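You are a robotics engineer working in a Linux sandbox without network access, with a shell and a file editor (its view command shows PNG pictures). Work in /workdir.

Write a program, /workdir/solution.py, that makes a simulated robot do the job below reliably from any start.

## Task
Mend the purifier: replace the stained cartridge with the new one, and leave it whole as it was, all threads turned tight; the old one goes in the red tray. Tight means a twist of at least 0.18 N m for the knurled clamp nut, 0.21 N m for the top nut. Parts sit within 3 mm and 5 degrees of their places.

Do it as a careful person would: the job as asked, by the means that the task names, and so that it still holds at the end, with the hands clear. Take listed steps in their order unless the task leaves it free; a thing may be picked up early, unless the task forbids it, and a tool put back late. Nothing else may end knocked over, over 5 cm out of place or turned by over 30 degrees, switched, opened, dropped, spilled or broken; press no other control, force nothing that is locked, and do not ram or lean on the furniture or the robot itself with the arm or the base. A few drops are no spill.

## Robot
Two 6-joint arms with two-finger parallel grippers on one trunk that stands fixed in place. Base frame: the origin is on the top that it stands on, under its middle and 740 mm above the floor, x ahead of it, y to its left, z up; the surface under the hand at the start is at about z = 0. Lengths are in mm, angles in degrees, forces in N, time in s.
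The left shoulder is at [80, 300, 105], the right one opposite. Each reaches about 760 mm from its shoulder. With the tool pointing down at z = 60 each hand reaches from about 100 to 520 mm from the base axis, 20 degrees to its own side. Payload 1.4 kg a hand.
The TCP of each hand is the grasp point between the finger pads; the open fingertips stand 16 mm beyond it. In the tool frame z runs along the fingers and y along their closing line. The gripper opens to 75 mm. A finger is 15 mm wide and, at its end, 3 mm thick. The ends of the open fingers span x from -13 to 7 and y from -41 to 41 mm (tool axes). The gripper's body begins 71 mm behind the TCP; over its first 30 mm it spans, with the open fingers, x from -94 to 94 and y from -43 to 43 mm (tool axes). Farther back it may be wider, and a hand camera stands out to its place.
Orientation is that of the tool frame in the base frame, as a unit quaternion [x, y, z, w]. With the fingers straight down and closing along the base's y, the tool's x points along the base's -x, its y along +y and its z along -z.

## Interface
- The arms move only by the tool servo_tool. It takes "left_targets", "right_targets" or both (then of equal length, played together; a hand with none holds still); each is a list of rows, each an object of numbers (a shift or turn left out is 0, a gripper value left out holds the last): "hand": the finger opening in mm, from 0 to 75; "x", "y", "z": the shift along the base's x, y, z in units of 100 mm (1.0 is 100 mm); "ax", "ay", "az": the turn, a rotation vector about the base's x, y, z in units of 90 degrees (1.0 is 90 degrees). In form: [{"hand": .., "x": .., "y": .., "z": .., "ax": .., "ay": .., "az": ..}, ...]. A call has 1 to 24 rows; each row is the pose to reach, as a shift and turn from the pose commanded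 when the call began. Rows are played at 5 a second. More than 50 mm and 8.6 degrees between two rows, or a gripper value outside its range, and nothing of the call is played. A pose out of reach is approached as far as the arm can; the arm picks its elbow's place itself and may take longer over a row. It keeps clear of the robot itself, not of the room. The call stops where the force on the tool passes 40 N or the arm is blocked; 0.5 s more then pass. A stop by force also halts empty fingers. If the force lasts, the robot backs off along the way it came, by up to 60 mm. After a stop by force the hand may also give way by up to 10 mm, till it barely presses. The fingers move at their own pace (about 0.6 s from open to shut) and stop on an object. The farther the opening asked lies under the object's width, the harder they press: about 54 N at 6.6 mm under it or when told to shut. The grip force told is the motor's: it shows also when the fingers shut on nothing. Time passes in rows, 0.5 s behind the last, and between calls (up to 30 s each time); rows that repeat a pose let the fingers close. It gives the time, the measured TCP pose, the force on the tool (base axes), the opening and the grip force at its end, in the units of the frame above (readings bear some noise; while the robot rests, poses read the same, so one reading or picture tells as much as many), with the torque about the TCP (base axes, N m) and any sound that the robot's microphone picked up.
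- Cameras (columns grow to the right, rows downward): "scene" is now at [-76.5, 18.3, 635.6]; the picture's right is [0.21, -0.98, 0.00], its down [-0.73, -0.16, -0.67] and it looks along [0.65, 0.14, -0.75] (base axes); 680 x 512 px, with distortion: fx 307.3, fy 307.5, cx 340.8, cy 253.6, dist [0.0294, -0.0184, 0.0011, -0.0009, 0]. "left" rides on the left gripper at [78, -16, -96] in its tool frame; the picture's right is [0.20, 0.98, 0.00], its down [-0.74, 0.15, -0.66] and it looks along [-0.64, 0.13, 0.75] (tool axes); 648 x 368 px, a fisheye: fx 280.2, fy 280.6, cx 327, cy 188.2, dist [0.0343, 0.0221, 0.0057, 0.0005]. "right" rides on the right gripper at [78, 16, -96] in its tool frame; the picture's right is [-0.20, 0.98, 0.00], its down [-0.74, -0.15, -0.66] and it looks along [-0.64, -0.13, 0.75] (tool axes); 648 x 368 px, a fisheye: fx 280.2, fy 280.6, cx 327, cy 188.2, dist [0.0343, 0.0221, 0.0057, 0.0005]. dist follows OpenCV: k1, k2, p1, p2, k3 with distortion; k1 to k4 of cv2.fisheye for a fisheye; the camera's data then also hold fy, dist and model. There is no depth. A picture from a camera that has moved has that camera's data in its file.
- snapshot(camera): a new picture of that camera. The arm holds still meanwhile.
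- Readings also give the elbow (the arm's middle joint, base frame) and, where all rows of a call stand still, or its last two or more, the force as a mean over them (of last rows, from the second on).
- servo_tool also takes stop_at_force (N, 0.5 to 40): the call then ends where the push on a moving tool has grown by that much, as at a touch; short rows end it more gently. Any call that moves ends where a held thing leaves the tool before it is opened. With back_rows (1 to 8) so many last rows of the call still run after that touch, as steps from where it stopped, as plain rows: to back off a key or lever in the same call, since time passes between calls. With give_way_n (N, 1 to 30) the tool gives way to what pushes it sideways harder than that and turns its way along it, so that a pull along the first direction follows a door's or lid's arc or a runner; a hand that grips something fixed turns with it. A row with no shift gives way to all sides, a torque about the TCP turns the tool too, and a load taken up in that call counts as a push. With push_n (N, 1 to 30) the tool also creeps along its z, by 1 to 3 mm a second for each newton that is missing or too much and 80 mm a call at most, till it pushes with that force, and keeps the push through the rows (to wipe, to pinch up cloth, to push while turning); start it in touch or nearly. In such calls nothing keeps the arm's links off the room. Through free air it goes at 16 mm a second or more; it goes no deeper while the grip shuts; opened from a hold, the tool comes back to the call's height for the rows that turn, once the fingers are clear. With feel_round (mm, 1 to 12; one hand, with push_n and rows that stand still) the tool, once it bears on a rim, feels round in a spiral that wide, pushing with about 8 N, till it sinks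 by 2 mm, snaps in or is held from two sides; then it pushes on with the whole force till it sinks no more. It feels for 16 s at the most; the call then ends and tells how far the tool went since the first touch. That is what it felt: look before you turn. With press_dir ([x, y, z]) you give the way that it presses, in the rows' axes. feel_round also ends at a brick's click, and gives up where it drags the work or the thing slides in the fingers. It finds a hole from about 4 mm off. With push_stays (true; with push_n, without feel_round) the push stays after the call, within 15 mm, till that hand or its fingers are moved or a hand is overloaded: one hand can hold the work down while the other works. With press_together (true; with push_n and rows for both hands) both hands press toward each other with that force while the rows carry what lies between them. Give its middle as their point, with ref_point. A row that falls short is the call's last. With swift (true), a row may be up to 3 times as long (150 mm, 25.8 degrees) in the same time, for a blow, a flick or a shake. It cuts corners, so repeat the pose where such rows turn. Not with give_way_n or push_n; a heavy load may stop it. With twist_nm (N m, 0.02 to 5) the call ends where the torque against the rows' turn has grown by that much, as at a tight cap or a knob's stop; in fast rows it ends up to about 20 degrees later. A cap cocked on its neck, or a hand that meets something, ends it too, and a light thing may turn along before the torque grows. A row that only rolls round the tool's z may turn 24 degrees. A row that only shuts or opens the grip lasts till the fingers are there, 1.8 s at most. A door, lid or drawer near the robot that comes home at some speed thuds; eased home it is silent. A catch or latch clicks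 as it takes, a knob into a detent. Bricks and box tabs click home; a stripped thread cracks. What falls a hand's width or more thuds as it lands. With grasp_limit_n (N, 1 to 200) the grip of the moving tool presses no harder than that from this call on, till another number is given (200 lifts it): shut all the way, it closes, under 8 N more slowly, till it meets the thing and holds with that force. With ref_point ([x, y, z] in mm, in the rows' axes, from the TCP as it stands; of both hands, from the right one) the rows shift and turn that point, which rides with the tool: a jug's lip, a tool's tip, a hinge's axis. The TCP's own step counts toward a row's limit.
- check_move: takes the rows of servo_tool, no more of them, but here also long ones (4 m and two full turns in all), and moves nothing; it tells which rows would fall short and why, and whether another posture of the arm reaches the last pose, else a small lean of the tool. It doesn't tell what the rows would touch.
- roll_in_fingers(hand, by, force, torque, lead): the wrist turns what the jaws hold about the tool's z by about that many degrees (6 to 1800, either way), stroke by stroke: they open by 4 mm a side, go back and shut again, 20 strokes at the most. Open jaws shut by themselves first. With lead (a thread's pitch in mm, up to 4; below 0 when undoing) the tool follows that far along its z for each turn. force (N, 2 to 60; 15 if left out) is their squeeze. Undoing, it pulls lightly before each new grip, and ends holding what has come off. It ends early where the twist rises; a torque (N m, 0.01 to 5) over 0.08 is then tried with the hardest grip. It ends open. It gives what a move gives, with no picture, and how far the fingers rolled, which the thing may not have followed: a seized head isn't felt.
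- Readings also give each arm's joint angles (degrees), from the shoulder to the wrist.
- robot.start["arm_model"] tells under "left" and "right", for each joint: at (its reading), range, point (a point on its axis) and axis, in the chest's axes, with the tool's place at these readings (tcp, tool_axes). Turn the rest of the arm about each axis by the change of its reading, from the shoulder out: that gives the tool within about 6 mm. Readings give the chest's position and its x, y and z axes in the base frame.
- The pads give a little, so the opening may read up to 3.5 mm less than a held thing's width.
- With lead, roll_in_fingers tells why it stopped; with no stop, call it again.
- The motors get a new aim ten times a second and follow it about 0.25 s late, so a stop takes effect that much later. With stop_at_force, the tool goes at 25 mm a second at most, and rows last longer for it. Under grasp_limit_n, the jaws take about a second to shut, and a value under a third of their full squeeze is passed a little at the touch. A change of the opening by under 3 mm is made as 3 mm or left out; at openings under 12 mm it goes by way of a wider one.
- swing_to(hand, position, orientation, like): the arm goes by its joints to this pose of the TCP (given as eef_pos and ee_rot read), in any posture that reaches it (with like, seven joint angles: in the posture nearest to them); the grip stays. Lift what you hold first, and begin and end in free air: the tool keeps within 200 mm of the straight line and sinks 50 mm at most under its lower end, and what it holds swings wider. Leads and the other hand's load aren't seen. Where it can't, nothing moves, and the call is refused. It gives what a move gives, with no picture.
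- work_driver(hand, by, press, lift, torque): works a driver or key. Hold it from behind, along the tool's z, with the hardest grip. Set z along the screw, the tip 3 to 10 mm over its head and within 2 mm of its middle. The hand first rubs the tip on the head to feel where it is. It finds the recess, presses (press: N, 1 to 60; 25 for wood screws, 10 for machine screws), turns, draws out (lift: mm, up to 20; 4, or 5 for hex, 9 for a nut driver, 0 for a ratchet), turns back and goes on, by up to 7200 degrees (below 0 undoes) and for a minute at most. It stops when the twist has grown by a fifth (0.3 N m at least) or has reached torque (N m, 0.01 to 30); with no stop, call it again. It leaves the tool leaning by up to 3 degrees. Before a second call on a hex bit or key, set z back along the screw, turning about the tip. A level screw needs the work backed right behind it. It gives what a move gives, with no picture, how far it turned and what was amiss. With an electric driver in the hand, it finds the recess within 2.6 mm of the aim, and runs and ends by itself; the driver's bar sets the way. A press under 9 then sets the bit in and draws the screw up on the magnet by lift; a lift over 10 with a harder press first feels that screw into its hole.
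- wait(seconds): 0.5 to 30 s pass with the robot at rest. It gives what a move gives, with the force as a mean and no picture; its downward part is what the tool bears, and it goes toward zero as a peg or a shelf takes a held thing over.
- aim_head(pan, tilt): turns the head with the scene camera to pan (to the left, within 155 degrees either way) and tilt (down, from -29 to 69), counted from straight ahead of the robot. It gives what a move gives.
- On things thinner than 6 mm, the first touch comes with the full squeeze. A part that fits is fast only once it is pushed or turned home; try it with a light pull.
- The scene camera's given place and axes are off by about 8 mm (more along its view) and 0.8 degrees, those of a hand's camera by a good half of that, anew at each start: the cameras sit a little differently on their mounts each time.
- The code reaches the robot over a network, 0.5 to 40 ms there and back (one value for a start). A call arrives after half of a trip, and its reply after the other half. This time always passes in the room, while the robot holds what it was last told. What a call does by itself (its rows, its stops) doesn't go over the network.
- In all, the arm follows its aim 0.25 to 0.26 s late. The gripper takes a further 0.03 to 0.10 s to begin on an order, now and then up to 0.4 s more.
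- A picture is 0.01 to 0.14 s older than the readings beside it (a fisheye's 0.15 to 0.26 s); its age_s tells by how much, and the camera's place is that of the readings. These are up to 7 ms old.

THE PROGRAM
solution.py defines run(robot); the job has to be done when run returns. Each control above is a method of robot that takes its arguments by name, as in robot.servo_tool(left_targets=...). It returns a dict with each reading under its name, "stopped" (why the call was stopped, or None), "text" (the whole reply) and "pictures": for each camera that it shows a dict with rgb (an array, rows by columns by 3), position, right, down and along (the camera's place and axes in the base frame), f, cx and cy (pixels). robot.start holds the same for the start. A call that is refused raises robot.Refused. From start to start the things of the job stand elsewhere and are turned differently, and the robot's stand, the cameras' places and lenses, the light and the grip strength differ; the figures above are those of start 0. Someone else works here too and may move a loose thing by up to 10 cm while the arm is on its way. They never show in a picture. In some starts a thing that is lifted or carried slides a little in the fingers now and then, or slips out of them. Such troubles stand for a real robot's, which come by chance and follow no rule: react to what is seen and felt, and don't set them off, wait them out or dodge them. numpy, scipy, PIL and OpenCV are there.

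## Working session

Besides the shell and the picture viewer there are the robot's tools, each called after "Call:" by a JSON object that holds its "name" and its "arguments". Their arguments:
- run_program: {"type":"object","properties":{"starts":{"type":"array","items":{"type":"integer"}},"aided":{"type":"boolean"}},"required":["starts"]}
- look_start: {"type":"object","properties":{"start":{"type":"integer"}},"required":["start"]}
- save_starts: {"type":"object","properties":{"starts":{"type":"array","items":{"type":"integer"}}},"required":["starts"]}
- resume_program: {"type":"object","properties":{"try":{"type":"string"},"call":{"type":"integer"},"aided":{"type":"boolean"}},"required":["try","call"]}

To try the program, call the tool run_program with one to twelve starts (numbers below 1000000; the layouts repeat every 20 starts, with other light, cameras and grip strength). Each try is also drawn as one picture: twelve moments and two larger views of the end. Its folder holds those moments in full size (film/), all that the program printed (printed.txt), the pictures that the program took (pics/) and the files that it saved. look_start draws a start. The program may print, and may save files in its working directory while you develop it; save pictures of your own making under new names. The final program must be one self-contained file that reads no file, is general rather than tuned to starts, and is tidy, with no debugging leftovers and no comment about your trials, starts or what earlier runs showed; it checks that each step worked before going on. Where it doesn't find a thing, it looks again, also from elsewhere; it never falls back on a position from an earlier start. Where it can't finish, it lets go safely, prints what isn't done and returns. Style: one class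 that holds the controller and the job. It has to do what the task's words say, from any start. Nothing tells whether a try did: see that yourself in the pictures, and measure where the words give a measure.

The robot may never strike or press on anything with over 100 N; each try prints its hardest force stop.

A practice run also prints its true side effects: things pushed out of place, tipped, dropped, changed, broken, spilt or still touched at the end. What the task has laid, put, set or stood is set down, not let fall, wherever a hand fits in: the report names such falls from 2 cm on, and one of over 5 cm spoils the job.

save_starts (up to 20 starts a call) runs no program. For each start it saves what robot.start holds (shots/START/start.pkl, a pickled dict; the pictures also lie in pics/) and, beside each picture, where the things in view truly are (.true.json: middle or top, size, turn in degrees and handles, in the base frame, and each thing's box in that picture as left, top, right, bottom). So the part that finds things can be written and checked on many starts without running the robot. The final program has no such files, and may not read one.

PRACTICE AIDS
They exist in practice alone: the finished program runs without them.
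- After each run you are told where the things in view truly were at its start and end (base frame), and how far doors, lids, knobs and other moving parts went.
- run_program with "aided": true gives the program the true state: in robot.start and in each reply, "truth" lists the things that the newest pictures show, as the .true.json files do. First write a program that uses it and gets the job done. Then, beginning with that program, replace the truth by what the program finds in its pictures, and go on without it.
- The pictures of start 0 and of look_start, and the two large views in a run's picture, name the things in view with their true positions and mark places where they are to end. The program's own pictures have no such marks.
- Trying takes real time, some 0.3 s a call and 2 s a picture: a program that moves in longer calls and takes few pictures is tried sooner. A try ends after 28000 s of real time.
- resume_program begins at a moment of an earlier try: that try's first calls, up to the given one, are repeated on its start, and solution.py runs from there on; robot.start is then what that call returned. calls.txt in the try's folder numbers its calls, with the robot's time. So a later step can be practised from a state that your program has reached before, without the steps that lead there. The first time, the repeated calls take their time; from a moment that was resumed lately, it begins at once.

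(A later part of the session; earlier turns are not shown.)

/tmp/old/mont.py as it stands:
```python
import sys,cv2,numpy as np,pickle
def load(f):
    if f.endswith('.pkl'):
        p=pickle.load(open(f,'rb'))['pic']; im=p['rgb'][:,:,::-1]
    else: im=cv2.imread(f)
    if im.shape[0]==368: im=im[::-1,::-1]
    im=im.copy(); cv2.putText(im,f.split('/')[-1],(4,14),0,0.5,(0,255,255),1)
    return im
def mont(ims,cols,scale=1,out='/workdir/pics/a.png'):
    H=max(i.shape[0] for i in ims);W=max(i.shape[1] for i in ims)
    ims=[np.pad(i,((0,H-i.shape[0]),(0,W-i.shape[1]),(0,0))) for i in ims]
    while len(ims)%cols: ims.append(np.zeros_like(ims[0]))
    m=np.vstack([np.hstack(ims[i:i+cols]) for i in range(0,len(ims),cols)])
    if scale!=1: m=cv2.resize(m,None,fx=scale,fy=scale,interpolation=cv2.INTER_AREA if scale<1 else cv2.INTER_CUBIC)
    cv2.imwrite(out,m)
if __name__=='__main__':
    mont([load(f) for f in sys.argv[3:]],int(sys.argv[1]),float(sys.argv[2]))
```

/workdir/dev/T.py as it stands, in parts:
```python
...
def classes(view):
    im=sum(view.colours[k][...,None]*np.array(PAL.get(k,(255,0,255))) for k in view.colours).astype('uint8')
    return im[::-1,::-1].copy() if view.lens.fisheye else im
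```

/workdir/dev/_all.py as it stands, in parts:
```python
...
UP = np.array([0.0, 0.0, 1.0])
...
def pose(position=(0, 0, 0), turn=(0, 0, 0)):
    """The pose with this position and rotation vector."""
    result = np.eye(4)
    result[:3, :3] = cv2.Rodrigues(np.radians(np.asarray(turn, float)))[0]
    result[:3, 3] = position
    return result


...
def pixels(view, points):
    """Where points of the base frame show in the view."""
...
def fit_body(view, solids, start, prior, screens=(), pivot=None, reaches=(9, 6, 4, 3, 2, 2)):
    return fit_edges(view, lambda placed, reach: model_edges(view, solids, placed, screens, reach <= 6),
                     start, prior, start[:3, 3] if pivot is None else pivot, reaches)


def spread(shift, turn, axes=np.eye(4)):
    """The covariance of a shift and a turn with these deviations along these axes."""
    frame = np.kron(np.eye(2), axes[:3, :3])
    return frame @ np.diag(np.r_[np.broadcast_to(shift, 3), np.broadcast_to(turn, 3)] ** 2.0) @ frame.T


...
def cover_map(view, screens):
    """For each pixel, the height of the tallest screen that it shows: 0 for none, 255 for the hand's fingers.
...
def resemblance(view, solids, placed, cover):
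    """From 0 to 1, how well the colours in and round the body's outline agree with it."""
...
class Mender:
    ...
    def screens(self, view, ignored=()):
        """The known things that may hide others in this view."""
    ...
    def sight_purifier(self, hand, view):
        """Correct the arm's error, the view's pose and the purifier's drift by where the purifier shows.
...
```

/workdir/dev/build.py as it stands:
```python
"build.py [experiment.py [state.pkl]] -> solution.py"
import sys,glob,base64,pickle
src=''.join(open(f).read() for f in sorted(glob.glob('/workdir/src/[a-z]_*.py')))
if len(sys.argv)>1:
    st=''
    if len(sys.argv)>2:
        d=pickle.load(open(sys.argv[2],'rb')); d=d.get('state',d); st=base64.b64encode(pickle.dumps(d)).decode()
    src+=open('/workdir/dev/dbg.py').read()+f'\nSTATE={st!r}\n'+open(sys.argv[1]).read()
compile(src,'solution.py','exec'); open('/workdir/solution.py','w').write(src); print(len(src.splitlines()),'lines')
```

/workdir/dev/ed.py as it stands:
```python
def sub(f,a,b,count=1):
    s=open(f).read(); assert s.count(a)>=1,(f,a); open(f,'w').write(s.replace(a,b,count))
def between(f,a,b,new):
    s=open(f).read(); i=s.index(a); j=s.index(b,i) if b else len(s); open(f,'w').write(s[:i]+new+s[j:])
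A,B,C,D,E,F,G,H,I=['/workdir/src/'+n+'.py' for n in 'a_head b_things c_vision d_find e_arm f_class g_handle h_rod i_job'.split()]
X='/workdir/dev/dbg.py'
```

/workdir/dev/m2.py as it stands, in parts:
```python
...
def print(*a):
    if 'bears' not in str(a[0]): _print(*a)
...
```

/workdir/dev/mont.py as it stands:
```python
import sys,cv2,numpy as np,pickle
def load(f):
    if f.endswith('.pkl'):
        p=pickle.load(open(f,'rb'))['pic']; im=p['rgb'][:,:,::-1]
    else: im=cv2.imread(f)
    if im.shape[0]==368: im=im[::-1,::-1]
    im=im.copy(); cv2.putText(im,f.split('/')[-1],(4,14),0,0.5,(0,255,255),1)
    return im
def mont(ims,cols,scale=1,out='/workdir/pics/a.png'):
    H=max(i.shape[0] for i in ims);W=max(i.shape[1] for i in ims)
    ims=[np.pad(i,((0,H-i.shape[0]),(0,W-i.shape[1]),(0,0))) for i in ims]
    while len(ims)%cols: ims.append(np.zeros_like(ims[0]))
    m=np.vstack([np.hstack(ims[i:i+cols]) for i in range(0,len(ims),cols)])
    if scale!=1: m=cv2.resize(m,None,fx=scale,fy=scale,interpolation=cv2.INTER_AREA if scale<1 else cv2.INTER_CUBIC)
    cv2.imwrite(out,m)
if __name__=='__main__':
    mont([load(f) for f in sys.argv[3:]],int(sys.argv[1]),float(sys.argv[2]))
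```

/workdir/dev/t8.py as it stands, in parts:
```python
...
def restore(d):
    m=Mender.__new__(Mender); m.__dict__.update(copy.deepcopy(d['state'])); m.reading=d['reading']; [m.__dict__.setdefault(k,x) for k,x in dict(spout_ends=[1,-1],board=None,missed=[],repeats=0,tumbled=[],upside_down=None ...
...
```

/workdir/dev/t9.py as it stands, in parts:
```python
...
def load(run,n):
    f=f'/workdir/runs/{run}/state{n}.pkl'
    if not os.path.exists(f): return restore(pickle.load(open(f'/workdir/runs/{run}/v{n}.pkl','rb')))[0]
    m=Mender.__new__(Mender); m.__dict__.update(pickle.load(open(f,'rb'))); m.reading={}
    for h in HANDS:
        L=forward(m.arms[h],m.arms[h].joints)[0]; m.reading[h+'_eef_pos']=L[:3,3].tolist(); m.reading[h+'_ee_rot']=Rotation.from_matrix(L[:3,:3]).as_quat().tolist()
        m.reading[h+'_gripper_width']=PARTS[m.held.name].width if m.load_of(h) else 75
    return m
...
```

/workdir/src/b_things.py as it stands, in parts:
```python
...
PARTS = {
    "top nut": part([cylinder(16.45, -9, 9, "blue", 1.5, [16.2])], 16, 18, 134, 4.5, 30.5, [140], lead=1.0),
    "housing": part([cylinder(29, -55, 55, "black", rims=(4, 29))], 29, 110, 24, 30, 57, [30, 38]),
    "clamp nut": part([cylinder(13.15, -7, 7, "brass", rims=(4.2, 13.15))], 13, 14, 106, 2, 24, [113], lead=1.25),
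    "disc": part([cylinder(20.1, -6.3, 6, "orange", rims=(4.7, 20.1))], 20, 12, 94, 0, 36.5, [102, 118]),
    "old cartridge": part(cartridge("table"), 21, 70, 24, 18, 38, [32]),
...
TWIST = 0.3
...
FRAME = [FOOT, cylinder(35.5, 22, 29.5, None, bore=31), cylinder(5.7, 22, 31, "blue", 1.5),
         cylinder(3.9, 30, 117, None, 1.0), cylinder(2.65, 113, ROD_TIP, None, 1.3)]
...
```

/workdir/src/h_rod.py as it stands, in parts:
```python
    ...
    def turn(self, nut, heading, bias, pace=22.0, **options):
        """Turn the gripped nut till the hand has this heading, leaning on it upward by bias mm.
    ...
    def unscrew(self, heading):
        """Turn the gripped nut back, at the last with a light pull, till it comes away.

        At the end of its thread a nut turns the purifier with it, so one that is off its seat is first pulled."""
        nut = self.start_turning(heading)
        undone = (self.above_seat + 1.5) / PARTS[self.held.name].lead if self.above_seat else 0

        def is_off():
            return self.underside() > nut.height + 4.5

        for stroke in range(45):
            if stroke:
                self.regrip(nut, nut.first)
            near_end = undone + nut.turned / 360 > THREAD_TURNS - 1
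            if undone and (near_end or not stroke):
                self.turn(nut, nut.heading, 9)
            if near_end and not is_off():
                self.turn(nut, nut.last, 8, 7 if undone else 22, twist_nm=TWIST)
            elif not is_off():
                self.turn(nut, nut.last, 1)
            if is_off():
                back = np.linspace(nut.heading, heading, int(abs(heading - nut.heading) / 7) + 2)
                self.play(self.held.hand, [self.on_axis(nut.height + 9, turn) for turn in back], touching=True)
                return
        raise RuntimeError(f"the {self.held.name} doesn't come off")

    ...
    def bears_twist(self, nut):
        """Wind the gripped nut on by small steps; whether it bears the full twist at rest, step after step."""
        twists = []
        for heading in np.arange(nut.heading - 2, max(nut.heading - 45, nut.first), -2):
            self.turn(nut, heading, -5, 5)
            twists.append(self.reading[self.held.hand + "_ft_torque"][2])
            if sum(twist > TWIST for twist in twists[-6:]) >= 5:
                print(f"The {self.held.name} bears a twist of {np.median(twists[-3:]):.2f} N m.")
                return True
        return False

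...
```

```bash
cd /workdir; grep -h "BREAK clamp" runs/034_start104/log.txt | tail -1 | cut -c1-200; grep -h "BREAK clamp" runs/034_start101/log.txt | tail -1 | cut -c1-200; echo == 96; awk '/before shut clamp nut/{p=1} p' runs/034_start96/log.txt | sed 's/stopped in row \([0-9]*\).*measured one/STOP\1/; s/ t[0-9]*\]/]/' | grep -v "  ! " | cut -c1-175 | head -100
```

```text
[264 t397] BREAK clamp nut turn [0.3, 0.7, 1.4, 2.4, 3.1, 4.5] Tz [0.1, 0.14, 0.08, 0.09, 0.14, 0.08] w 23.4
[295 t446] BREAK clamp nut turn [0.1, 0.3, 0.7, 1.1, 2.5, 3.4, 5.1] Tz [0.14, -0.04, -0.12, -0.11, -0.09, -0.04, -0.09] w 24.3
== 96
[177]   before shut clamp nut [  0.   -0.4 117.8] hd 64.8 F [-0.7, -0.7, -0.2] T [-0.03, -0.01, -0.01] w 47.6
[178]   shut True [ -0.3   0.6 105.8] hd 64.8 F [-0.1, -2.3, 0.4] T [0.08, 0.13, 0.01] w 24.6
[179]   regrip [ -0.9   0.5 106. ] hd 8.6 F [-0.5, -0.4, -0.9] T [0.03, -0.01, -0.1] w 23.7
[180]   turn 66 h106.0 (0, 5)  [ -0.5   0.4 106.3] hd 74.7 F [0.2, -0.9, -0.3] T [-0.01, 0.44, 0.05] w 23.2
[181]   regrip [  0.4   1.5 106.1] hd -227.1 F [-0.7, 0.1, 0.0] T [0.05, -0.13, -0.01] w 24.6
[183]   sight right 307 [ 0.  -0.  -0.3] [ 0.1 -0.2 -0. ] s0.79 n307 drift [-0.4  0.3] 0.0
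[183]   turn -79 h105.8 (-3, 5)  [  2.    3.  105.7] hd 54.6 F [0.9, 0.4, 2.0] T [0.05, 0.05, 0.19] w 23.2
[184]   regrip [ -1.1   0.4 107.5] hd -194.6 F [-1.2, -0.8, -0.2] T [-0.06, 0.02, 0.0] w 24.8
[186]   sight right 286 [-0.3 -0.1  0.3] [-0.1 -0.3  0. ] s0.73 n286 drift [1.2 0.5] 0.6
[186]   turn -104 h105.7 (-3, 5) STOP7 [ -3.1   2.6 107.4] hd -220.1 F [0.0, -0.2, -0.6] T [-0.01, 0.01, -0.08] w 23.0
[188]   sight right 293 [-0.1  0.1  0.2] [0.  0.1 0. ] s0.75 n293 drift [ 0.5 -0.3] -0.3
[188]   turn -104 h105.7 (-5, 5)  [ -3.3   2.7 107.3] hd -220.3 F [0.2, 2.3, 6.5] T [-0.28, 0.06, 0.11] w 23.0
[190]   sight right 287 [ 0.  -0.   0.1] [ 0. -0.  0.] s0.74 n287 drift [-0.1  0. ] -0.1
[190]   turn -105 h105.7 (-5, 5)  [ -3.2   2.7 107.4] hd -221.2 F [-0.5, 1.2, 6.1] T [-0.27, 0.04, 0.24] w 23.0
[192]   sight right 274 [-0.  -0.   0.1] [0. 0. 0.] s0.70 n274 drift [0.1 0. ] -0.3
[192]   turn -107 h105.7 (-5, 5)  [ -3.1   2.7 107.4] hd -223.0 F [1.1, 0.3, 6.0] T [-0.18, 0.16, 0.37] w 23.0
[194]   sight right 278 [ 0.  -0.   0.1] [ 0.  0. -0.] s0.72 n278 drift [-0.  0.] 0.3
[194]   turn -108 h105.7 (-5, 5)  [ -3.    2.7 107.4] hd -224.6 F [0.4, 0.0, 6.3] T [-0.27, 0.21, 0.39] w 23.0
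[196]   sight right 281 [-0.   0.  -0.1] [ 0.  -0.1 -0. ] s0.72 n281 drift [ 0.2 -0.1] 0.1
[196]   turn -110 h105.7 (-5, 5)  [ -2.9   2.9 107.4] hd -226.4 F [1.1, 0.6, 5.3] T [-0.14, 0.06, 0.4] w 23.0
[198]   sight right 278 [-0.  -0.   0.2] [0. 0. 0.] s0.71 n278 drift [0.1 0.2] -0.4
[198]   turn -112 h105.7 (-5, 5)  [ -2.9   2.9 107.5] hd -228.0 F [2.5, 1.5, 6.0] T [-0.27, 0.3, 0.7] w 23.0
[200]   sight right 277 [0.  0.  0.1] [ 0.  0. -0.] s0.71 n277 drift [-0.1 -0. ] 0.3
[200]   turn -114 h105.7 (-5, 5)  [ -2.8   3.1 107.4] hd -229.9 F [0.9, 0.5, 5.0] T [-0.24, 0.12, 0.52] w 23.2
[200]   DONE
[201]   sight right 285 [-0. -0. -0.] [ 0.   0.  -0.1] s0.73 n285 drift [ 0. -0.] 0.1
[214] BREAK clamp nut turn [0.7, 1.1, 1.7, 2.2, 2.9, 3.4, 4.3, 5.8, 8.0, 11.4, 16.1, 21.6, 27.6] Tz [0.03, -0.09, -0.09, -0.21, -0.3, -0.32, -0.39, -0.45, -0.39, -0.28, -0.2, 
[215]   regrip [ -0.5   0.6 105.9] hd 54.2 F [-0.8, 0.5, -0.7] T [-0.05, -0.02, 0.07] w 24.4
[216]   turn -41 h106.0 (0, 5)  [ -1.1   0.8 105.8] hd -234.6 F [-0.3, 1.0, -0.4] T [-0.07, 0.13, 0.0] w 24.2
[217]   regrip [  0.8  -1.1 106.9] hd -207.3 F [-0.5, 0.1, 0.0] T [-0.06, -0.05, -0.06] w 24.8
[218]   turn -78 h106.6 (-3, 5)  [ -1.6  -1.9 106.6] hd 74.0 F [-0.1, 0.3, 2.3] T [-0.06, -0.24, 0.11] w 24.6
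[219]   regrip [ -0.8  -0.5 105.8] hd -191.3 F [0.0, -0.5, 0.6] T [-0.04, 0.01, -0.06] w 24.8
[220]   turn -106 h106.5 (-3, 5) STOP8 [ -0.2  -0.8 105.3] hd -219.5 F [-0.7, -0.7, 0.3] T [0.08, 0.03, -0.02] w 23.2
[221]   turn -106 h106.5 (-5, 5)  [  0.3  -0.8 105.2] hd -219.7 F [0.1, -0.2, 4.0] T [-0.01, -0.06, 0.12] w 23.2
[222]   turn -108 h106.5 (-5, 5)  [ -0.1  -0.8 105.2] hd -221.3 F [0.6, -0.4, 3.5] T [-0.05, -0.06, 0.21] w 23.2
[223]   turn -109 h106.5 (-5, 5)  [ -0.1  -0.9 105.3] hd -223.0 F [-0.1, -1.0, 3.6] T [-0.01, -0.17, 0.16] w 23.2
[224]   turn -112 h106.5 (-5, 5)  [ -0.2  -0.9 105.2] hd -225.3 F [0.4, 0.4, 3.2] T [-0.14, -0.14, 0.16] w 23.2
[225]   turn -113 h106.5 (-5, 5)  [  0.1  -1.  105.2] hd -227.1 F [-0.7, -0.5, 2.5] T [0.27, -0.14, 0.21] w 23.2
[226]   turn -116 h106.5 (-5, 5)  [ -0.   -1.  105.2] hd -229.2 F [-0.1, -0.6, 4.0] T [-0.1, -0.11, 0.17] w 23.2
[227]   turn -117 h106.4 (-5, 5)  [ -0.4  -1.  105.2] hd -231.0 F [0.5, -1.2, 2.9] T [0.21, -0.14, 0.23] w 23.2
[228]   turn -119 h106.4 (-5, 5)  [ -0.1  -1.2 105.2] hd -232.9 F [0.4, -2.4, 3.3] T [0.26, -0.21, 0.21] w 23.2
[229]   turn -121 h106.4 (-5, 5)  [ -0.8  -1.  105.1] hd -234.7 F [0.0, -2.6, 0.7] T [0.16, -0.02, 0.32] w 23.2
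[230]   turn -123 h106.4 (-5, 5)  [ -0.3  -1.2 105.1] hd -236.5 F [0.5, -1.8, 2.1] T [0.2, -0.25, 0.27] w 23.2
[231]   turn -125 h106.4 (-5, 5)  [ -0.6  -1.1 105.2] hd -239.0 F [1.1, 0.4, 4.1] T [-0.02, 0.02, 0.23] w 23.2
[232]   turn -127 h106.4 (-5, 5)  [ -0.5  -1.1 105.2] hd -240.6 F [-0.5, -1.6, 3.4] T [0.08, -0.19, 0.28] w 23.2
[233]   turn -129 h106.4 (-5, 5)  [ -0.8  -1.1 105.1] hd -242.7 F [0.5, -1.0, 3.1] T [0.03, -0.12, 0.3] w 23.2
[234]   turn -131 h106.4 (-5, 5)  [ -0.7  -1.3 105.1] hd -244.3 F [0.2, -0.1, 2.6] T [0.09, -0.28, 0.3] w 23.2
[235]   turn -133 h106.4 (-5, 5)  [ -0.8  -1.3 105.2] hd -246.3 F [0.9, 0.5, 2.6] T [0.0, -0.15, 0.28] w 23.2
[236]   turn -135 h106.4 (-5, 5)  [ -0.9  -1.2 105.2] hd -248.5 F [-0.2, 0.0, 3.8] T [-0.08, -0.08, 0.28] w 23.2
[237]   turn -137 h106.4 (-5, 5)  [ -1.   -1.2 105.2] hd -250.4 F [0.8, 0.3, 4.1] T [-0.01, -0.11, 0.32] w 23.2
[238]   turn -139 h106.4 (-5, 5)  [ -0.7  -1.3 105.2] hd -252.6 F [1.2, -0.6, 6.2] T [-0.01, 0.16, 0.29] w 23.2
[239]   turn -140 h106.4 (-5, 5)  [ -1.1  -1.2 105.2] hd -254.2 F [0.4, -1.0, 3.1] T [0.06, -0.14, 0.36] w 23.2
[240]   turn -142 h106.4 (-5, 5)  [ -1.   -1.4 105.2] hd -255.9 F [-0.7, -2.1, 2.0] T [0.11, -0.04, 0.35] w 23.2
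[241]   turn -144 h106.4 (-5, 5)  [ -0.6  -1.3 105.4] hd -258.2 F [0.2, -0.8, 3.1] T [-0.01, -0.12, 0.37] w 23.2
[242]   turn -146 h106.3 (-5, 5)  [ -0.9  -1.2 105.4] hd -260.2 F [0.7, -1.1, 3.7] T [0.04, 0.23, 0.44] w 23.2
[242]   DONE
[243]   sight right 300 [ 0.3 -0.1 -0.3] [ 0. -0. -0.] s0.77 n300 drift [-0.9  0.2] 0.2
[256] BREAK clamp nut turn [0.2, 0.3, 0.9, 1.8, 2.7, 3.4, 5.0, 6.4, 8.4, 11.1, 15.4, 20.5, 26.8] Tz [0.01, -0.05, -0.2, -0.23, -0.24, -0.23, -0.24, -0.23, -0.36, -0.23, -0.26,
[257]   regrip [ -0.2   0.8 106.5] hd 73.3 F [0.3, 0.1, -0.3] T [0.06, 0.01, 0.18] w 23.9
[259]   sight right 277 [-0.1  1.1  0.8] [-0.1 -0.3  0. ] s0.72 n277 drift [  1.6 -12.6] 33.8
[259]   turn -71 h106.6 (0, 5)  [ -3.5   2.2 106.4] hd -212.6 F [-2.0, -3.4, 0.0] T [0.24, -0.32, 0.02] w 24.4
[260]   regrip [ -0.8  -1.3 106.5] hd -196.8 F [-0.9, 0.7, -0.3] T [-0.05, 0.03, -0.14] w 23.7
[261]   turn -3 h106.5 (-3, 5) STOP3 [ -0.5  -1.2 106.3] hd -200.3 F [-0.4, 0.6, -0.4] T [-0.16, 0.05, -0.09] w 23.2
[262]   turn -3 h106.5 (-5, 5)  [ -0.1  -0.8 106.2] hd -200.6 F [0.3, 0.0, 4.3] T [-0.07, -0.06, 0.16] w 23.2
[263]   turn -4 h106.5 (-5, 5)  [ -0.2  -0.6 106. ] hd -201.3 F [0.4, -0.9, 3.7] T [0.06, -0.08, 0.31] w 23.2
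[264]   turn -5 h106.5 (-5, 5)  [ -0.4  -0.6 105.9] hd -202.8 F [-0.1, -0.1, 4.3] T [-0.04, -0.19, 0.49] w 23.5
[265]   turn -6 h106.5 (-5, 5)  [ -0.4  -0.5 105.9] hd -203.8 F [-0.5, -1.0, 3.6] T [0.03, -0.23, 0.59] w 23.5
[266]   turn -8 h106.5 (-5, 5)  [ -0.6  -0.4 106. ] hd -205.5 F [-0.1, -1.3, 3.3] T [0.06, -0.18, 0.69] w 23.7
[267]   turn -10 h106.5 (-5, 5)  [ -0.5  -0.3 105.8] hd -207.6 F [-0.1, -0.5, 4.5] T [-0.08, -0.16, 0.61] w 23.7
[267]   DONE
[268]   sight right 271 [-0.2  0.3  0.7] [-0.  -0.1  0.2] s0.70 n271 drift [ 0.3 -0.4] -1.0
[277] BREAK clamp nut turn [1.5, 2.0, 2.7, 3.4, 4.1, 4.6, 5.3, 6.2, 7.6] Tz [0.11, 0.17, 0.16, 0.14, 0.0, -0.11, -0.25, -0.24, -0.36] w 23.2
[278]   regrip [  0.1   0.3 106.6] hd 83.1 F [0.2, 0.2, -0.2] T [-0.01, 0.18, -0.02] w 24.6
[280]   sight right 274 [-0.8  0.4  0.2] [-0.1 -0.2  0. ] s0.70 n274 drift [10.  -5.4] 31.9
[280]   turn 57 h106.7 (0, 5)  [ -3.6   2.1 106.4] hd -210.2 F [1.0, -1.4, -0.4] T [-0.04, -0.07, -0.49] w 23.5
[281]   regrip [ -0.1   0.4 106.3] hd -211.6 F [0.4, 1.0, 0.9] T [-0.36, 0.02, -0.02] w 23.5
[282]   turn -2 h106.3 (-3, 5) STOP3 [ -0.4   0.5 106.1] hd -213.9 F [-0.1, -0.4, -0.3] T [-0.12, 0.1, -0.1] w 23.2
[283]   turn -2 h106.3 (-5, 5)  [ -0.4   0.5 105.9] hd -214.4 F [1.4, 1.5, 4.8] T [-0.19, 0.13, 0.15] w 23.2
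[284]   turn -3 h106.3 (-5, 5)  [  0.1   0.3 105.9] hd -215.2 F [1.1, 0.8, 3.2] T [-0.16, 0.12, 0.33] w 23.2
[285]   turn -4 h106.3 (-5, 5)  [  0.1   0.4 105.7] hd -216.4 F [0.7, -0.5, 4.0] T [-0.15, -0.01, 0.54] w 23.5
[286]   turn -5 h106.3 (-5, 5)  [  0.    0.5 105.8] hd -217.5 F [0.0, 1.3, 4.8] T [-0.04, -0.16, 0.56] w 23.5
[287]   turn -7 h106.3 (-5, 5)  [ -0.1   0.6 105.6] hd -219.2 F [0.0, -0.1, 3.9] T [-0.16, -0.1, 0.69] w 23.7
[288]   turn -10 h106.2 (-5, 5)  [ -0.1   1.  105.6] hd -221.6 F [2.3, 0.2, 4.6] T [-0.25, 0.05, 0.61] w 23.9
[288]   DONE
[289]   sight right 275 [-0.7  0.3  0.6] [-0.  -0.1  0.2] s0.71 n275 drift [ 1.1 -0.4] -1.0
[301] BREAK clamp nut turn [1.3, 2.1, 2.7, 3.2, 3.7, 4.5, 5.4, 6.5, 7.9, 10.1, 14.2, 18.7] Tz [0.17, 0.15, 0.09, 0.15, 0.05, -0.09, -0.22, -0.26, -0.43, -0.47, -0.48, -0.45] w
[302]   regrip [  1.3   0.4 105.5] hd -243.6 F [0.2, 0.9, -0.8] T [-0.09, 0.09, -0.04] w 23.9
[304] END {'top nut': ['0.45/0.41', '0.46/0.47'], 'clamp nut': ['0.52/0.45', '0.44/0.36', '0.61/0.36', '0.61/0.48']} wall 2410
```

```bash
cd /workdir; echo == 113; tail -32 runs/034_start113/log.txt | sed 's/stopped in row \([0-9]*\)[^[]*torque grew[^[]*/STOP\1 /; s/ t[0-9]*\]/]/' | cut -c1-230 | head -24; echo == 108; awk '/before shut housing/{p=1} p' runs/034_start108/log.txt | cut -c1-190 | head -60
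```

```text
== 113
[266]   turn -114 h105.2 (-5, 5)  [ -0.2   3.1 105.5] hd -259.0 F [0.8, 0.3, 2.2] T [-0.07, 0.03, 0.3] w 23.0
[267]   turn -115 h105.2 (-5, 5)  [  0.2   3.  105.5] hd -260.1 F [1.0, 0.7, 3.8] T [-0.13, 0.05, 0.48] w 23.0
[268]   turn -117 h105.1 (-5, 5)  [  0.2   3.2 105.5] hd -262.6 F [0.9, 0.1, -0.3] T [-0.04, 0.1, 0.34] w 23.0
[269]   turn -120 h105.1 (-5, 5)  [  0.3   3.2 105.5] hd -265.1 F [-0.8, 0.9, 2.7] T [-0.14, -0.01, 0.3] w 23.4
[270]   turn -122 h105.1 (-5, 5)  [  0.1   3.4 105.5] hd -266.7 F [0.6, -0.3, 0.9] T [0.05, 0.21, 0.41] w 23.4
[271]   turn -123 h105.1 (-5, 5)  [  0.3   3.2 105.6] hd -268.6 F [1.3, 1.4, 3.8] T [-0.05, 0.13, 0.46] w 23.4
[272]   turn -126 h105.1 (-5, 5)  [  0.5   3.2 105.5] hd 88.7 F [0.7, -0.3, 3.0] T [-0.12, 0.07, 0.27] w 23.4
[273]   turn -128 h105.1 (-5, 5)  [  0.7   3.1 105.5] hd 87.1 F [1.2, 1.2, 2.3] T [-0.11, 0.04, 0.33] w 23.4
[274]   turn -130 h105.1 (-5, 5)  [  0.4   2.9 105.3] hd 84.7 F [0.7, 1.2, 2.9] T [-0.12, 0.09, 0.32] w 23.4
[275]   regrip [ -0.3  -0.4 106.8] hd -221.2 F [0.1, -0.2, -1.2] T [-0.02, 0.01, -0.06] w 23.8
[276]   ! servo_tool STOP3 
[276]   turn -136 h105.1 (-3, 5) STOP3 [ -0.9   0.5 106.6] hd -227.8 F [-0.7, 0.0, 0.4] T [-0.01, 0.05, -0.08] w 23.0
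[277]   turn -137 h105.1 (-5, 5)  [ -0.3   0.3 106.6] hd -228.3 F [0.2, -0.3, 3.4] T [-0.05, 0.05, 0.19] w 23.0
[278]   turn -137 h105.1 (-5, 5)  [ -0.2   0.1 106.6] hd -228.8 F [0.5, 0.4, 4.0] T [-0.13, 0.1, 0.4] w 23.4
[279]   turn -138 h105.1 (-5, 5)  [ -0.2   0.3 106.5] hd -229.8 F [1.0, -0.5, 3.6] T [-0.06, -0.12, 0.52] w 23.4
[280]   turn -140 h105.1 (-5, 5)  [ -0.4   0.4 106.5] hd -231.1 F [0.3, -0.5, 3.9] T [-0.1, -0.05, 0.7] w 23.4
[281]   turn -142 h105.1 (-5, 5)  [ -0.4   0.6 106.5] hd -232.9 F [1.1, -0.1, 3.5] T [-0.11, -0.09, 0.7] w 23.8
[282]   turn -144 h105.0 (-5, 5)  [ -0.2   0.5 106.4] hd -235.2 F [0.0, 0.2, 4.1] T [-0.22, 0.08, 0.62] w 23.8
[282]   DONE
[283]   sight right 263 [-0.1  0.2  0.6] [-0.1 -0.1  0.1] s0.72 n263 drift [ 0.3 -0.4] -1.8
[293] BREAK clamp nut turn [1.5, 2.0, 3.0, 3.7, 4.5, 4.8, 5.7, 6.8, 7.8, 10.2] Tz [0.25, 0.26, 0.13, 0.15, -0.01, -0.1, -0.18, -0.19, -0.32, -0.6] w 23.4
[294]   regrip [ -4.6  -4.  106. ] hd 51.1 F [-1.3, -0.7, 1.5] T [-0.1, -0.28, -0.04] w 24.1
[295]   ! servo_tool stopped in row 13 (right hand): the held thing left the tool; the commanded pose is now the measured one {}
[295]  if who=='play' else who
== 108
[171 t280]   before shut housing [  1.1   0.  104. ] hd -23.9 F [0.8, -0.2, 0.4] T [0.0, -0.01, 0.04] w 74.8
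[172 t282]   shut True [ 1.1  0.  24. ] hd -23.9 F [0.0, 0.2, 0.7] T [-0.03, 0.03, -0.02] w 56.8
[173 t284]   ! servo_tool stopped in row 7 (left hand): the held thing left the tool; the commanded pose is now the measured one {}
[173 t284] SETBACK RuntimeError('the housing slipped out of the fingers') ['step:1909', 'pull_off:1741', 'slide:860', 'play:2007', 'play:847', 'check_hold:856']
[174 t286]   travel left [395.  151.  172.1] hd -24 pitch 20 miss [0.4 0.6 1.1] w 48.0
[175 t286]   sight left 0 [0. 0. 0.] [-0.  0.  0.] s0.21 n73 drift [0. 0.] 0.0
[176 t289]   travel left [268.4 336.7 196.3] hd 10 pitch 15 miss [ 1.8  0.2 -2.3] w 75.0
[186 t306]   travel left [251.8 210.6 196.3] hd -25 pitch 16 miss [-2.4 -0.9  0.8] w 75.0
[187 t306]   sight left 0 [0. 0. 0.] [-0.  0.  0.] s0.37 n128 drift [0. 0.] 0.0
[188 t311]   travel left [268.4 336.7 196.3] hd 10 pitch 16 miss [2.  1.3 0.2] w 75.0
[189 t313]   travel right [ 251.8 -210.6  196.3] hd 25 pitch 16 miss [0.5 0.5 0. ] w 75.0
[190 t313]   sight right 0 [0. 0. 0.] [ 0. -0. -0.] s0.34 n91 drift [0. 0.] 0.0
[191 t319]   travel right [ 268.4 -336.7  196.3] hd -10 pitch 16 miss [-0.9 -0.7  0.4] w 75.0
[192 t322]   travel left [197.6 138.6 196.3] hd -80 pitch 16 miss [-0.1 -0.4 -0.6] w 75.0
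[193 t322]   sight left 0 [0. 0. 0.] [-0. -0. -0.] s0.35 n122 drift [0. 0.] 0.0
[194 t328]   travel left [268.4 336.7 196.3] hd 9 pitch 16 miss [-1.1 -1.8  1.9] w 75.0
[195 t331]   travel right [ 197.6 -138.6  196.3] hd 80 pitch 16 miss [ 0.8  0.1 -0.2] w 75.0
[196 t331]   sight right 0 [0. 0. 0.] [ 0. -0.  0.] s0.32 n81 drift [0. 0.] 0.0
[197 t337]   travel right [ 268.4 -336.7  196.3] hd -9 pitch 16 miss [-0.1  0.9 -0.4] w 75.0
[198 t338]   travel left [242.9 191.6 196.3] hd 15 pitch 16 miss [-1.8  1.1 -0.6] w 75.0
[199 t338]   sight left 122 [-1.3 -0.5  0.2] [-0.   0.1 -0. ] s0.50 n122 drift [0.8 0. ] -0.2
[200 t343]   travel left [268.4 336.7 196.3] hd 10 pitch 16 miss [ 2.2 -1.  -1.7] w 75.0
[201 t345]   travel right [ 242.9 -191.6  196.3] hd -15 pitch 16 miss [1.4 0.6 0.1] w 75.0
[202 t345]   sight right 0 [0. 0. 0.] [-0. -0. -0.] s0.90 n35 drift [0. 0.] -0.0
[203 t348]   travel right [ 268.4 -336.7  196.3] hd -11 pitch 16 miss [-1.8 -1.9 -1.1] w 75.0
[204 t350]   travel left [234.  420.7 196.3] hd 50 pitch 16 miss [-0.2 -0.9  1. ] w 75.0
[205 t350]   sight left 0 [0. 0. 0.] [-0. -0.  0.] s0.00 n0 drift [0. 0.] -0.0
[206 t354]   travel left [268.4 336.7 196.3] hd 10 pitch 16 miss [-0.9  2.3  0.5] w 75.0
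[207 t356]   travel right [ 234.  -420.7  196.3] hd -49 pitch 16 miss [1.  1.5 0.9] w 75.0
[208 t356]   sight right 0 [0. 0. 0.] [ 0.  0. -0.] s0.00 n0 drift [0. 0.] -0.0
[209 t358]   travel right [ 268.4 -336.7  196.3] hd -10 pitch 16 miss [-0.5 -1.3  0.2] w 75.0
[210 t361]   travel left [269.6 339.9 196.3] hd -50 pitch 16 miss [ 0.9 -0.9 -0.6] w 75.0
[211 t361]   sight left 0 [0. 0. 0.] [0. 0. 0.] s0.35 n103 drift [0. 0.] -0.0
[211 t361] ~^^^^^^
  File "solution.py", line 1220, in seek_purifier
    self.seek("purifier", self.spot_purifier)
    ~~~~~~~~~^^^^^^^^^^^^^^^^^^^^^^^^^^^^^^^^
  File "solution.py", line 1201, in seek
    raise RuntimeError(f"the {name} is nowhere to be seen")
RuntimeError: the purifier is nowhere to be seen

[211 t361] END {'top nut': ['0.53/0.48', '0.47/0.48']} wall 1723
```

```bash
cd /workdir; ls runs/034_start113/film | tr '\n' ' '; F=($(ls runs/034_start113/film/*.png)); python dev/mont.py 3 0.7 ${F[@]: -3}; grep "sight" runs/034_start116/log.txt | awk -F'drift' '{split($1,a," "); print a[1], $2}' | awk '{s=$0; gsub(/[\[\]]/," "); if ($2*$2+$3*$3>4 || $4*$4>2) print s}'; grep -E "DONE|BREAK" runs/034_start116/log.txt | cut -c1-30 | tr '\n' ' '
```

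```text
00_0s.png 01_16s.png 02_40s.png 03_62s.png 04_89s.png 05_112s.png 06_156s.png 07_195s.png 08_245s.png 09_304s.png 10_378s.png 11_444s.png [89  [ 2.1 -0.5] 0.3
[108  [1.8 0.3] 3.8
[226  [1.4 0.2] 13.1
[45 t62]   DONE [59 t77] BREAK top nut turn [0 [73 t102]   DONE [84 t114] BREAK top nut turn [ [210 t333]   DONE [223 t348] BREAK clamp nut tur [258 t387]   DONE [267 t397] BREAK clamp nut tur [283 t420]   DONE [297 t436] BREAK clamp nut tur [331 t481]   DONE [345 t496] BREAK clamp nut tur 
```

View /workdir/pics/a.png

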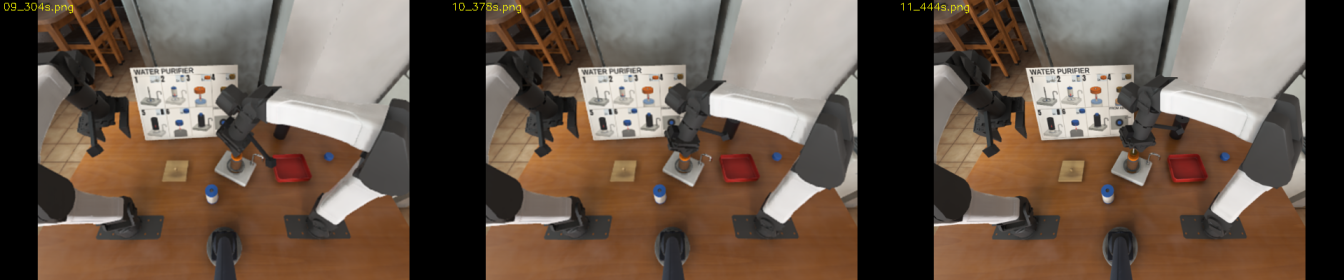

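```bash
cd /workdir/dev; python - <<'E'
from ed import *
sub(H,'''            if sum(twist > TWIST for twist in twists[-6:]) >= 5:
''','''            if sum(twist > TWIST for twist in twists[-6:]) >= 5 or sum(twist > 1.6 * TWIST for twist in twists) >= 2:
''')
sub(H,'''        At the end of its thread a nut turns the purifier with it, so one that is off its seat is first pulled."""
''','''        The hand holds the loose foot down while the nut is tight. At the end of its thread a nut turns the
        purifier with it, so one that is off its seat is first pulled."""
''')
sub(H,'''                self.turn(nut, nut.last, 1)
''','''                self.turn(nut, nut.last, 1 if nut.turned > 45 else -6)
''')
E
grep -n "on rod top nut\|on rod clamp\|on rod housing\|SETBACK" ../runs/030_start94/log.txt | cut -c1-130; for f in ../runs/0{29,30,32}*/log.txt; do echo -n "$(basename $(dirname $f)): "; grep "on rod" $f | tail -5 | sed 's/.*on rod //; s/ True//; s/ s0.*//' | tr '\n' ';'; echo; done
```

```text
66:[101 t170] SETBACK RuntimeError('the top nut slipped out of the fingers') ['step:1885', 'park:1556', 'travel:2008', 'travel:966
70:[103 t171]   on rod top nut True 5.64 s0.96 n69
75:[106 t175]   on rod top nut True 5.93 s0.96 n69
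143:[189 t336] SETBACK RuntimeError('the clamp nut slipped out of the fingers') ['step:1891', 'pull_off:1735', 'slide:859', 'play:
147:[191 t337]   on rod clamp nut True 7.23 s0.76 n61
152:[193 t340]   on rod clamp nut True 7.67 s0.75 n60
288:[339 t524] SETBACK RuntimeError('the clamp nut slipped out of the fingers') ['step:1895', 'put_on:1829', 'bring_over_rod:1757'
311:[357 t550] SETBACK RuntimeError('the clamp nut slipped out of the fingers') ['step:1895', 'put_on:1829', 'bring_over_rod:1766'
389:[448 t715] SETBACK RuntimeError("the thread doesn't take the clamp nut") ['step:1895', 'put_on:1834']
494:[570 t963]   on rod clamp nut True -0.28 s0.78 n62
542:[617 t1022]   on rod housing True 0.0 s0.48 n97
652:[717 t1203]   on rod top nut False -0.37 s0.85 n61
653:[717 t1203] SETBACK RuntimeError('the top nut is not on its seat') ['step:1895', 'put_on:1843']
658:[720 t1208]   on rod top nut True -0.38 s0.96 n69
675:[735 t1224]   on rod top nut False -0.43 s0.89 n64
676:[735 t1224] SETBACK RuntimeError('the top nut is not on its seat') ['step:1895', 'put_on:1843']
684:[740 t1236]   on rod top nut True -0.95 s0.90 n65
802:[868 t1498]   on rod top nut True -1.1 s0.88 n63
029_start61: new cartridge 0.0;disc 0.0;clamp nut -0.28;housing 0.0;top nut 0.14;
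029_start63: new cartridge 0.0;disc 0.0;clamp nut -0.62;housing 0.0;top nut -0.11;
029_start64: new cartridge 0.0;disc 0.0;clamp nut -0.21;housing 0.0;top nut -1.01;
029_start72: new cartridge 0.0;disc 0.0;clamp nut -0.49;housing 0.0;top nut -0.64;
029_start73: top nut 6.0;new cartridge 0.0;disc 0.0;clamp nut -0.02;housing 0.0;
029_start76: new cartridge 0.0;disc 0.0;clamp nut 0.08;housing 0.0;top nut -0.77;
029_start77: new cartridge 0.0;disc 0.0;clamp nut -1.06;housing 0.0;top nut -0.34;
029_start79: new cartridge 0.0;disc 0.0;clamp nut -0.2;housing 0.0;top nut -0.56;
029_start80: new cartridge 0.0;disc 0.0;clamp nut -0.28;housing 0.0;top nut -0.43;
029_start81: new cartridge 0.0;disc 0.0;clamp nut 0.06;housing 0.0;top nut -0.46;
029_start82: clamp nut 6.99;disc 0.0;new cartridge 0.0;disc 0.0;clamp nut -0.31;
029_start83: new cartridge 0.0;disc 0.0;clamp nut -0.44;housing 0.0;top nut -1.13;
030_start84: new cartridge 0.0;disc 0.0;clamp nut -0.61;housing 0.0;top nut -0.96;
030_start85: top nut False 0.0;top nut False 0.0;top nut False 0.0;top nut False 0.0;top nut False 0.0;
030_start86: new cartridge 0.0;disc 0.0;clamp nut -0.63;housing 0.0;top nut -0.4;
030_start87: new cartridge 0.0;disc 0.0;clamp nut -0.38;housing 0.0;top nut -1.01;
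030_start88: new cartridge 0.0;disc 0.0;clamp nut -0.69;housing 0.0;top nut -1.2;
030_start89: new cartridge 0.0;disc 0.0;clamp nut 0.27;housing 0.0;top nut -0.96;
030_start90: new cartridge 0.0;disc 0.0;clamp nut -0.78;housing 0.0;top nut -1.04;
030_start91: new cartridge 0.0;disc 0.0;clamp nut -0.3;housing 0.0;top nut -0.7;
030_start92: new cartridge 0.0;disc 0.0;clamp nut 0.12;housing 0.0;top nut -0.65;
030_start93: top nut 6.08;top nut 6.16;
030_start94: top nut False -0.37;top nut -0.38;top nut False -0.43;top nut -0.95;top nut -1.1;
030_start95: new cartridge 0.0;disc 0.0;clamp nut -0.54;housing 0.0;top nut -0.66;
032_start104: new cartridge 0.0;disc 0.0;clamp nut 0.56;housing 0.0;top nut -0.89;
032_start108: new cartridge 0.0;disc 0.0;clamp nut -0.69;housing 0.0;top nut -0.33;
032_start113: new cartridge 0.0;disc 0.0;clamp nut 0.8;housing 0.0;top nut -0.86;
032_start116: new cartridge 0.0;disc 0.0;clamp nut 1.06;housing 0.0;top nut -1.23;
```

```bash
cd /workdir/dev; grep -n "def resemblance" -A22 ../src/*.py | cut -d- -f3- | cut -c1-130; grep -n "def make_view" -A45 ../src/*.py | cut -d- -f3- | cut -c1-130; cat > q7.py <<'E'
from t8 import *
ims=[]
for n in (717,720,735,802):
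    m,v=restore(pickle.load(open(f'/workdir/runs/030_start94/v{n}.pkl','rb'))); name='top nut'; size=PARTS[name]
    m.sight_purifier('left' if pickle.load(open(f'/workdir/runs/030_start94/v{n}.pkl','rb'))['camera']=='left' else 'right',v)
    seat=m.purifier@pose((size.seat+size.height/2)*UP); cover=cover_map(v,m.screens(v,['stack',name]))
    f=fit_body(v,size.solids,seat,spread([1,1,3],1),[(m.purifier,FRAME)])
    print(n,round(f.support,2),f.count,resemblance(v,size.solids,f.pose,cover),m.stack,m.loose.keys(),m.above_seat)
    u=np.int32(pixels(v,seat[None,:3,3])[0]); sl=np.s_[max(u[1]-60,0):u[1]+60,u[0]-80:u[0]+80]
    ims+= [np.clip(v.image[sl][::-1,::-1,::-1],0,255).astype('uint8'), classes(v)[::-1,::-1][sl][::-1,::-1]]
mont(ims,8,1.2)
E
python q7.py
```

```text
../src/d_find.py:34:def resemblance(view, solids, placed, cover):
    """From 0 to 1, how well the colours in and round the body's outline agree with it."""
    drawn = outlines(view, solids, placed)
    corners = np.vstack([outline for _, outline in drawn])
    rim = int(np.clip(0.12 * np.ptp(corners, axis=0).min(), 2, 12))
    left, top = np.maximum(np.floor(corners.min(0)).astype(int) - rim - 1, 0)
    right, bottom = np.maximum(np.ceil(corners.max(0)).astype(int) + rim + 2, 0)
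    window = np.s_[top:bottom, left:right]
    usable = cover[window] < max(0, min(moved(placed, solid.core)[:, 2].min() for solid in solids)) + 5
    labels = np.zeros(usable.shape, np.uint8)
    if not labels.size:
        return 0.0
    for label, (_, outline) in enumerate(drawn, 1):
        cv2.fillPoly(labels, [np.int32((outline - [left, top]) * 16)], label, shift=4)
    scores, areas = [], []
    for label, (solid, _) in enumerate(drawn, 1):
        inside = (labels == label) & usable
        if solid.colour and inside.sum() > 5:
            around = cv2.dilate(inside.astype(np.uint8), np.ones((2 * rim + 1,) * 2)) > 0
            around &= (labels == 0) & usable
            likeness = view.colours[solid.colour][window]
            spill = likeness[around].mean() if around.any() and solid.colour != "table" else 0.0
            scores.append(likeness[inside].mean() * (1 - 0.8 * spill))
../src/c_vision.py:84:def make_view(picture, camera_pose, tool=None, opening=0.0):
    """A picture with the pose of its camera, balanced on the colour of the table."""
    view = Record(lens=lens_of(picture), pose=camera_pose, tool=tool, opening=opening)
    image = picture["rgb"].astype(np.float32)
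    spots = np.mgrid[3:image.shape[1]:6, 3:image.shape[0]:6].reshape(2, -1).T
    colours = image[spots[:, 1], spots[:, 0]] + 1
    ratios = colours[:, 1:] / colours[:, :1]
    table = np.all((ratios > [0.5, 0.25]) & (ratios < [0.76, 0.58]), 1) & (rays(view, spots)[:, 2] < -0.6)
    if table.sum() > 100:
        image *= (TABLE_RGB / np.median(colours[table], 0)).astype(np.float32)
    view.image = cv2.GaussianBlur(image, (0, 0), 0.5)
    view.colours = colour_maps(image)
    return view


# ---------------------------------------------------------------- fitting models to edges

def silhouette(solid, eye, spacing):
    """Points along the solid's outline as seen from the eye, with tangents and outward normals."""
    middle = solid.core.mean(0)
    sight, offsets = unit(middle - eye), solid.core - eye
    across = unit(np.cross(sight, [0.3, 0.5, 0.8]))
    flat = offsets @ np.c_[across, np.cross(sight, across)] / np.maximum(offsets @ sight, 1)[:, None]
    corners = solid.core[cv2.convexHull(flat.astype(np.float32), returnPoints=False)[:, 0]]
    sides = np.roll(corners, -1, 0) - corners
    normals = unit(np.cross(corners - eye, sides))
    normals *= np.sign(np.sum(normals * (corners - middle), 1))[:, None]
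    lengths = np.r_[0, np.cumsum(norm(sides, axis=1))]
    place = np.interp(np.arange(spacing / 2, lengths[-1], spacing), lengths, np.arange(len(lengths)))
    side, share = place.astype(int), place[:, None] % 1
    return corners[side] + share * sides[side] + solid.fillet * normals[side], unit(sides)[side], normals[side]


def unhidden(view, points, screens):
    """Which points are hidden neither by the fingers nor by the screens, pairs of pose and solids."""
    toward = view.pose[:3, 3] - points
    reach = norm(toward, axis=1)[:, None]
    steps = np.arange(2.5, min(reach.max(), 420), 2.5)
    path = points[:, None] + unit(toward)[:, None] * np.minimum(steps, reach)[..., None]
    clear = in_frame(view, pixels(view, points))
    for placed, solids in screens:
        local = moved(inv(placed), path)
        for solid in solids:
            clear &= solid.distance(local).min(1) > 0.2
    if view.tool is not None:
        clear &= finger_distance(moved(inv(view.tool), path), view.opening).min(1) > 1.0
717 0.85 61 0.7646910548210144 ['new cartridge', 'disc', 'clamp nut', 'housing', 'top nut'] dict_keys(['old cartridge']) -0.36618322487157684
720 0.96 69 0.7414947152137756 ['new cartridge', 'disc', 'clamp nut', 'housing', 'top nut'] dict_keys(['old cartridge']) -0.36618322487157684
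735 0.89 64 0.7669739127159119 ['new cartridge', 'disc', 'clamp nut', 'housing', 'top nut'] dict_keys(['old cartridge']) -0.4327208107557965Traceback (most recent call last):
  File "/workdir/dev/q7.py", line 4, in <module>
    m,v=restore(pickle.load(open(f'/workdir/runs/030_start94/v{n}.pkl','rb'))); name='top nut'; size=PARTS[name]
                            ~~~~^^^^^^^^^^^^^^^^^^^^^^^^^^^^^^^^^^^^^^^^^^^^
FileNotFoundError: [Errno 2] No such file or directory: '/workdir/runs/030_start94/v802.pkl'
```

View /workdir/pics/a.png

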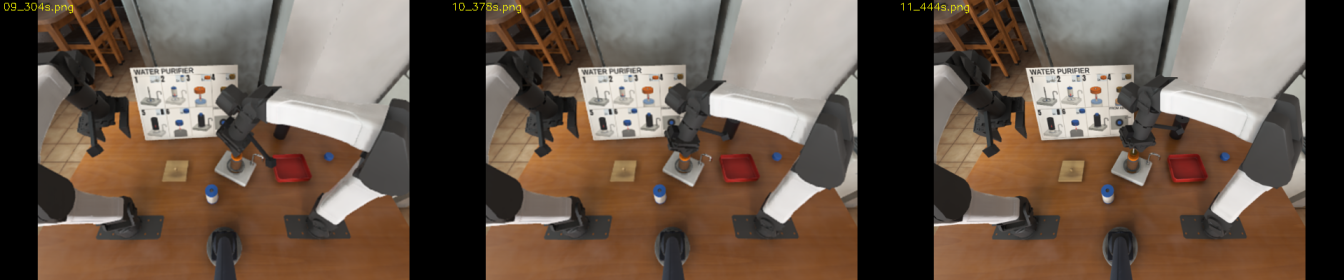

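```bash
cd /workdir/dev; python build.py && python smoke.py; wc /workdir/solution.py; awk 'length>120' /workdir/solution.py | head; ls /workdir/src /workdir
```

```text
1959 lines
Setback: the left camera doesn't make out the purifier.
Setback: the left camera doesn't make out the purifier.
Setback: the left camera doesn't make out the purifier.
Setback: the left camera doesn't make out the purifier.
Setback: the left camera doesn't make out the purifier.
Setback: the left camera doesn't make out the purifier.
Setback: the left camera doesn't make out the purifier.
Setback: the left camera doesn't make out the purifier.
Setback: the left camera doesn't make out the purifier.
Setback: the left camera doesn't make out the purifier.
Setback: the left camera doesn't make out the purifier.
Setback: the left camera doesn't make out the purifier.
Not done: the new cartridge is not fitted; the disc is not fitted; the clamp nut is not fitted; the housing is not fitted; the top nut is not fitted; the old cartridge is not in the red tray.
  1959  12274 102022 /workdir/solution.py
/workdir:
dev
pics
runs
shots
solution.py
src
src_ctx10a
src_ctx10b
src_ctx11_start
src_ctx3
src_ctx4
src_ctx6
src_ctx7a
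src_ctx7b
src_ctx8a
src_ctx9a
start0

/workdir/src:
a_head.py
b_things.py
c_vision.py
d_find.py
e_arm.py
f_class.py
g_handle.py
h_rod.py
i_job.py
j_run.py
```

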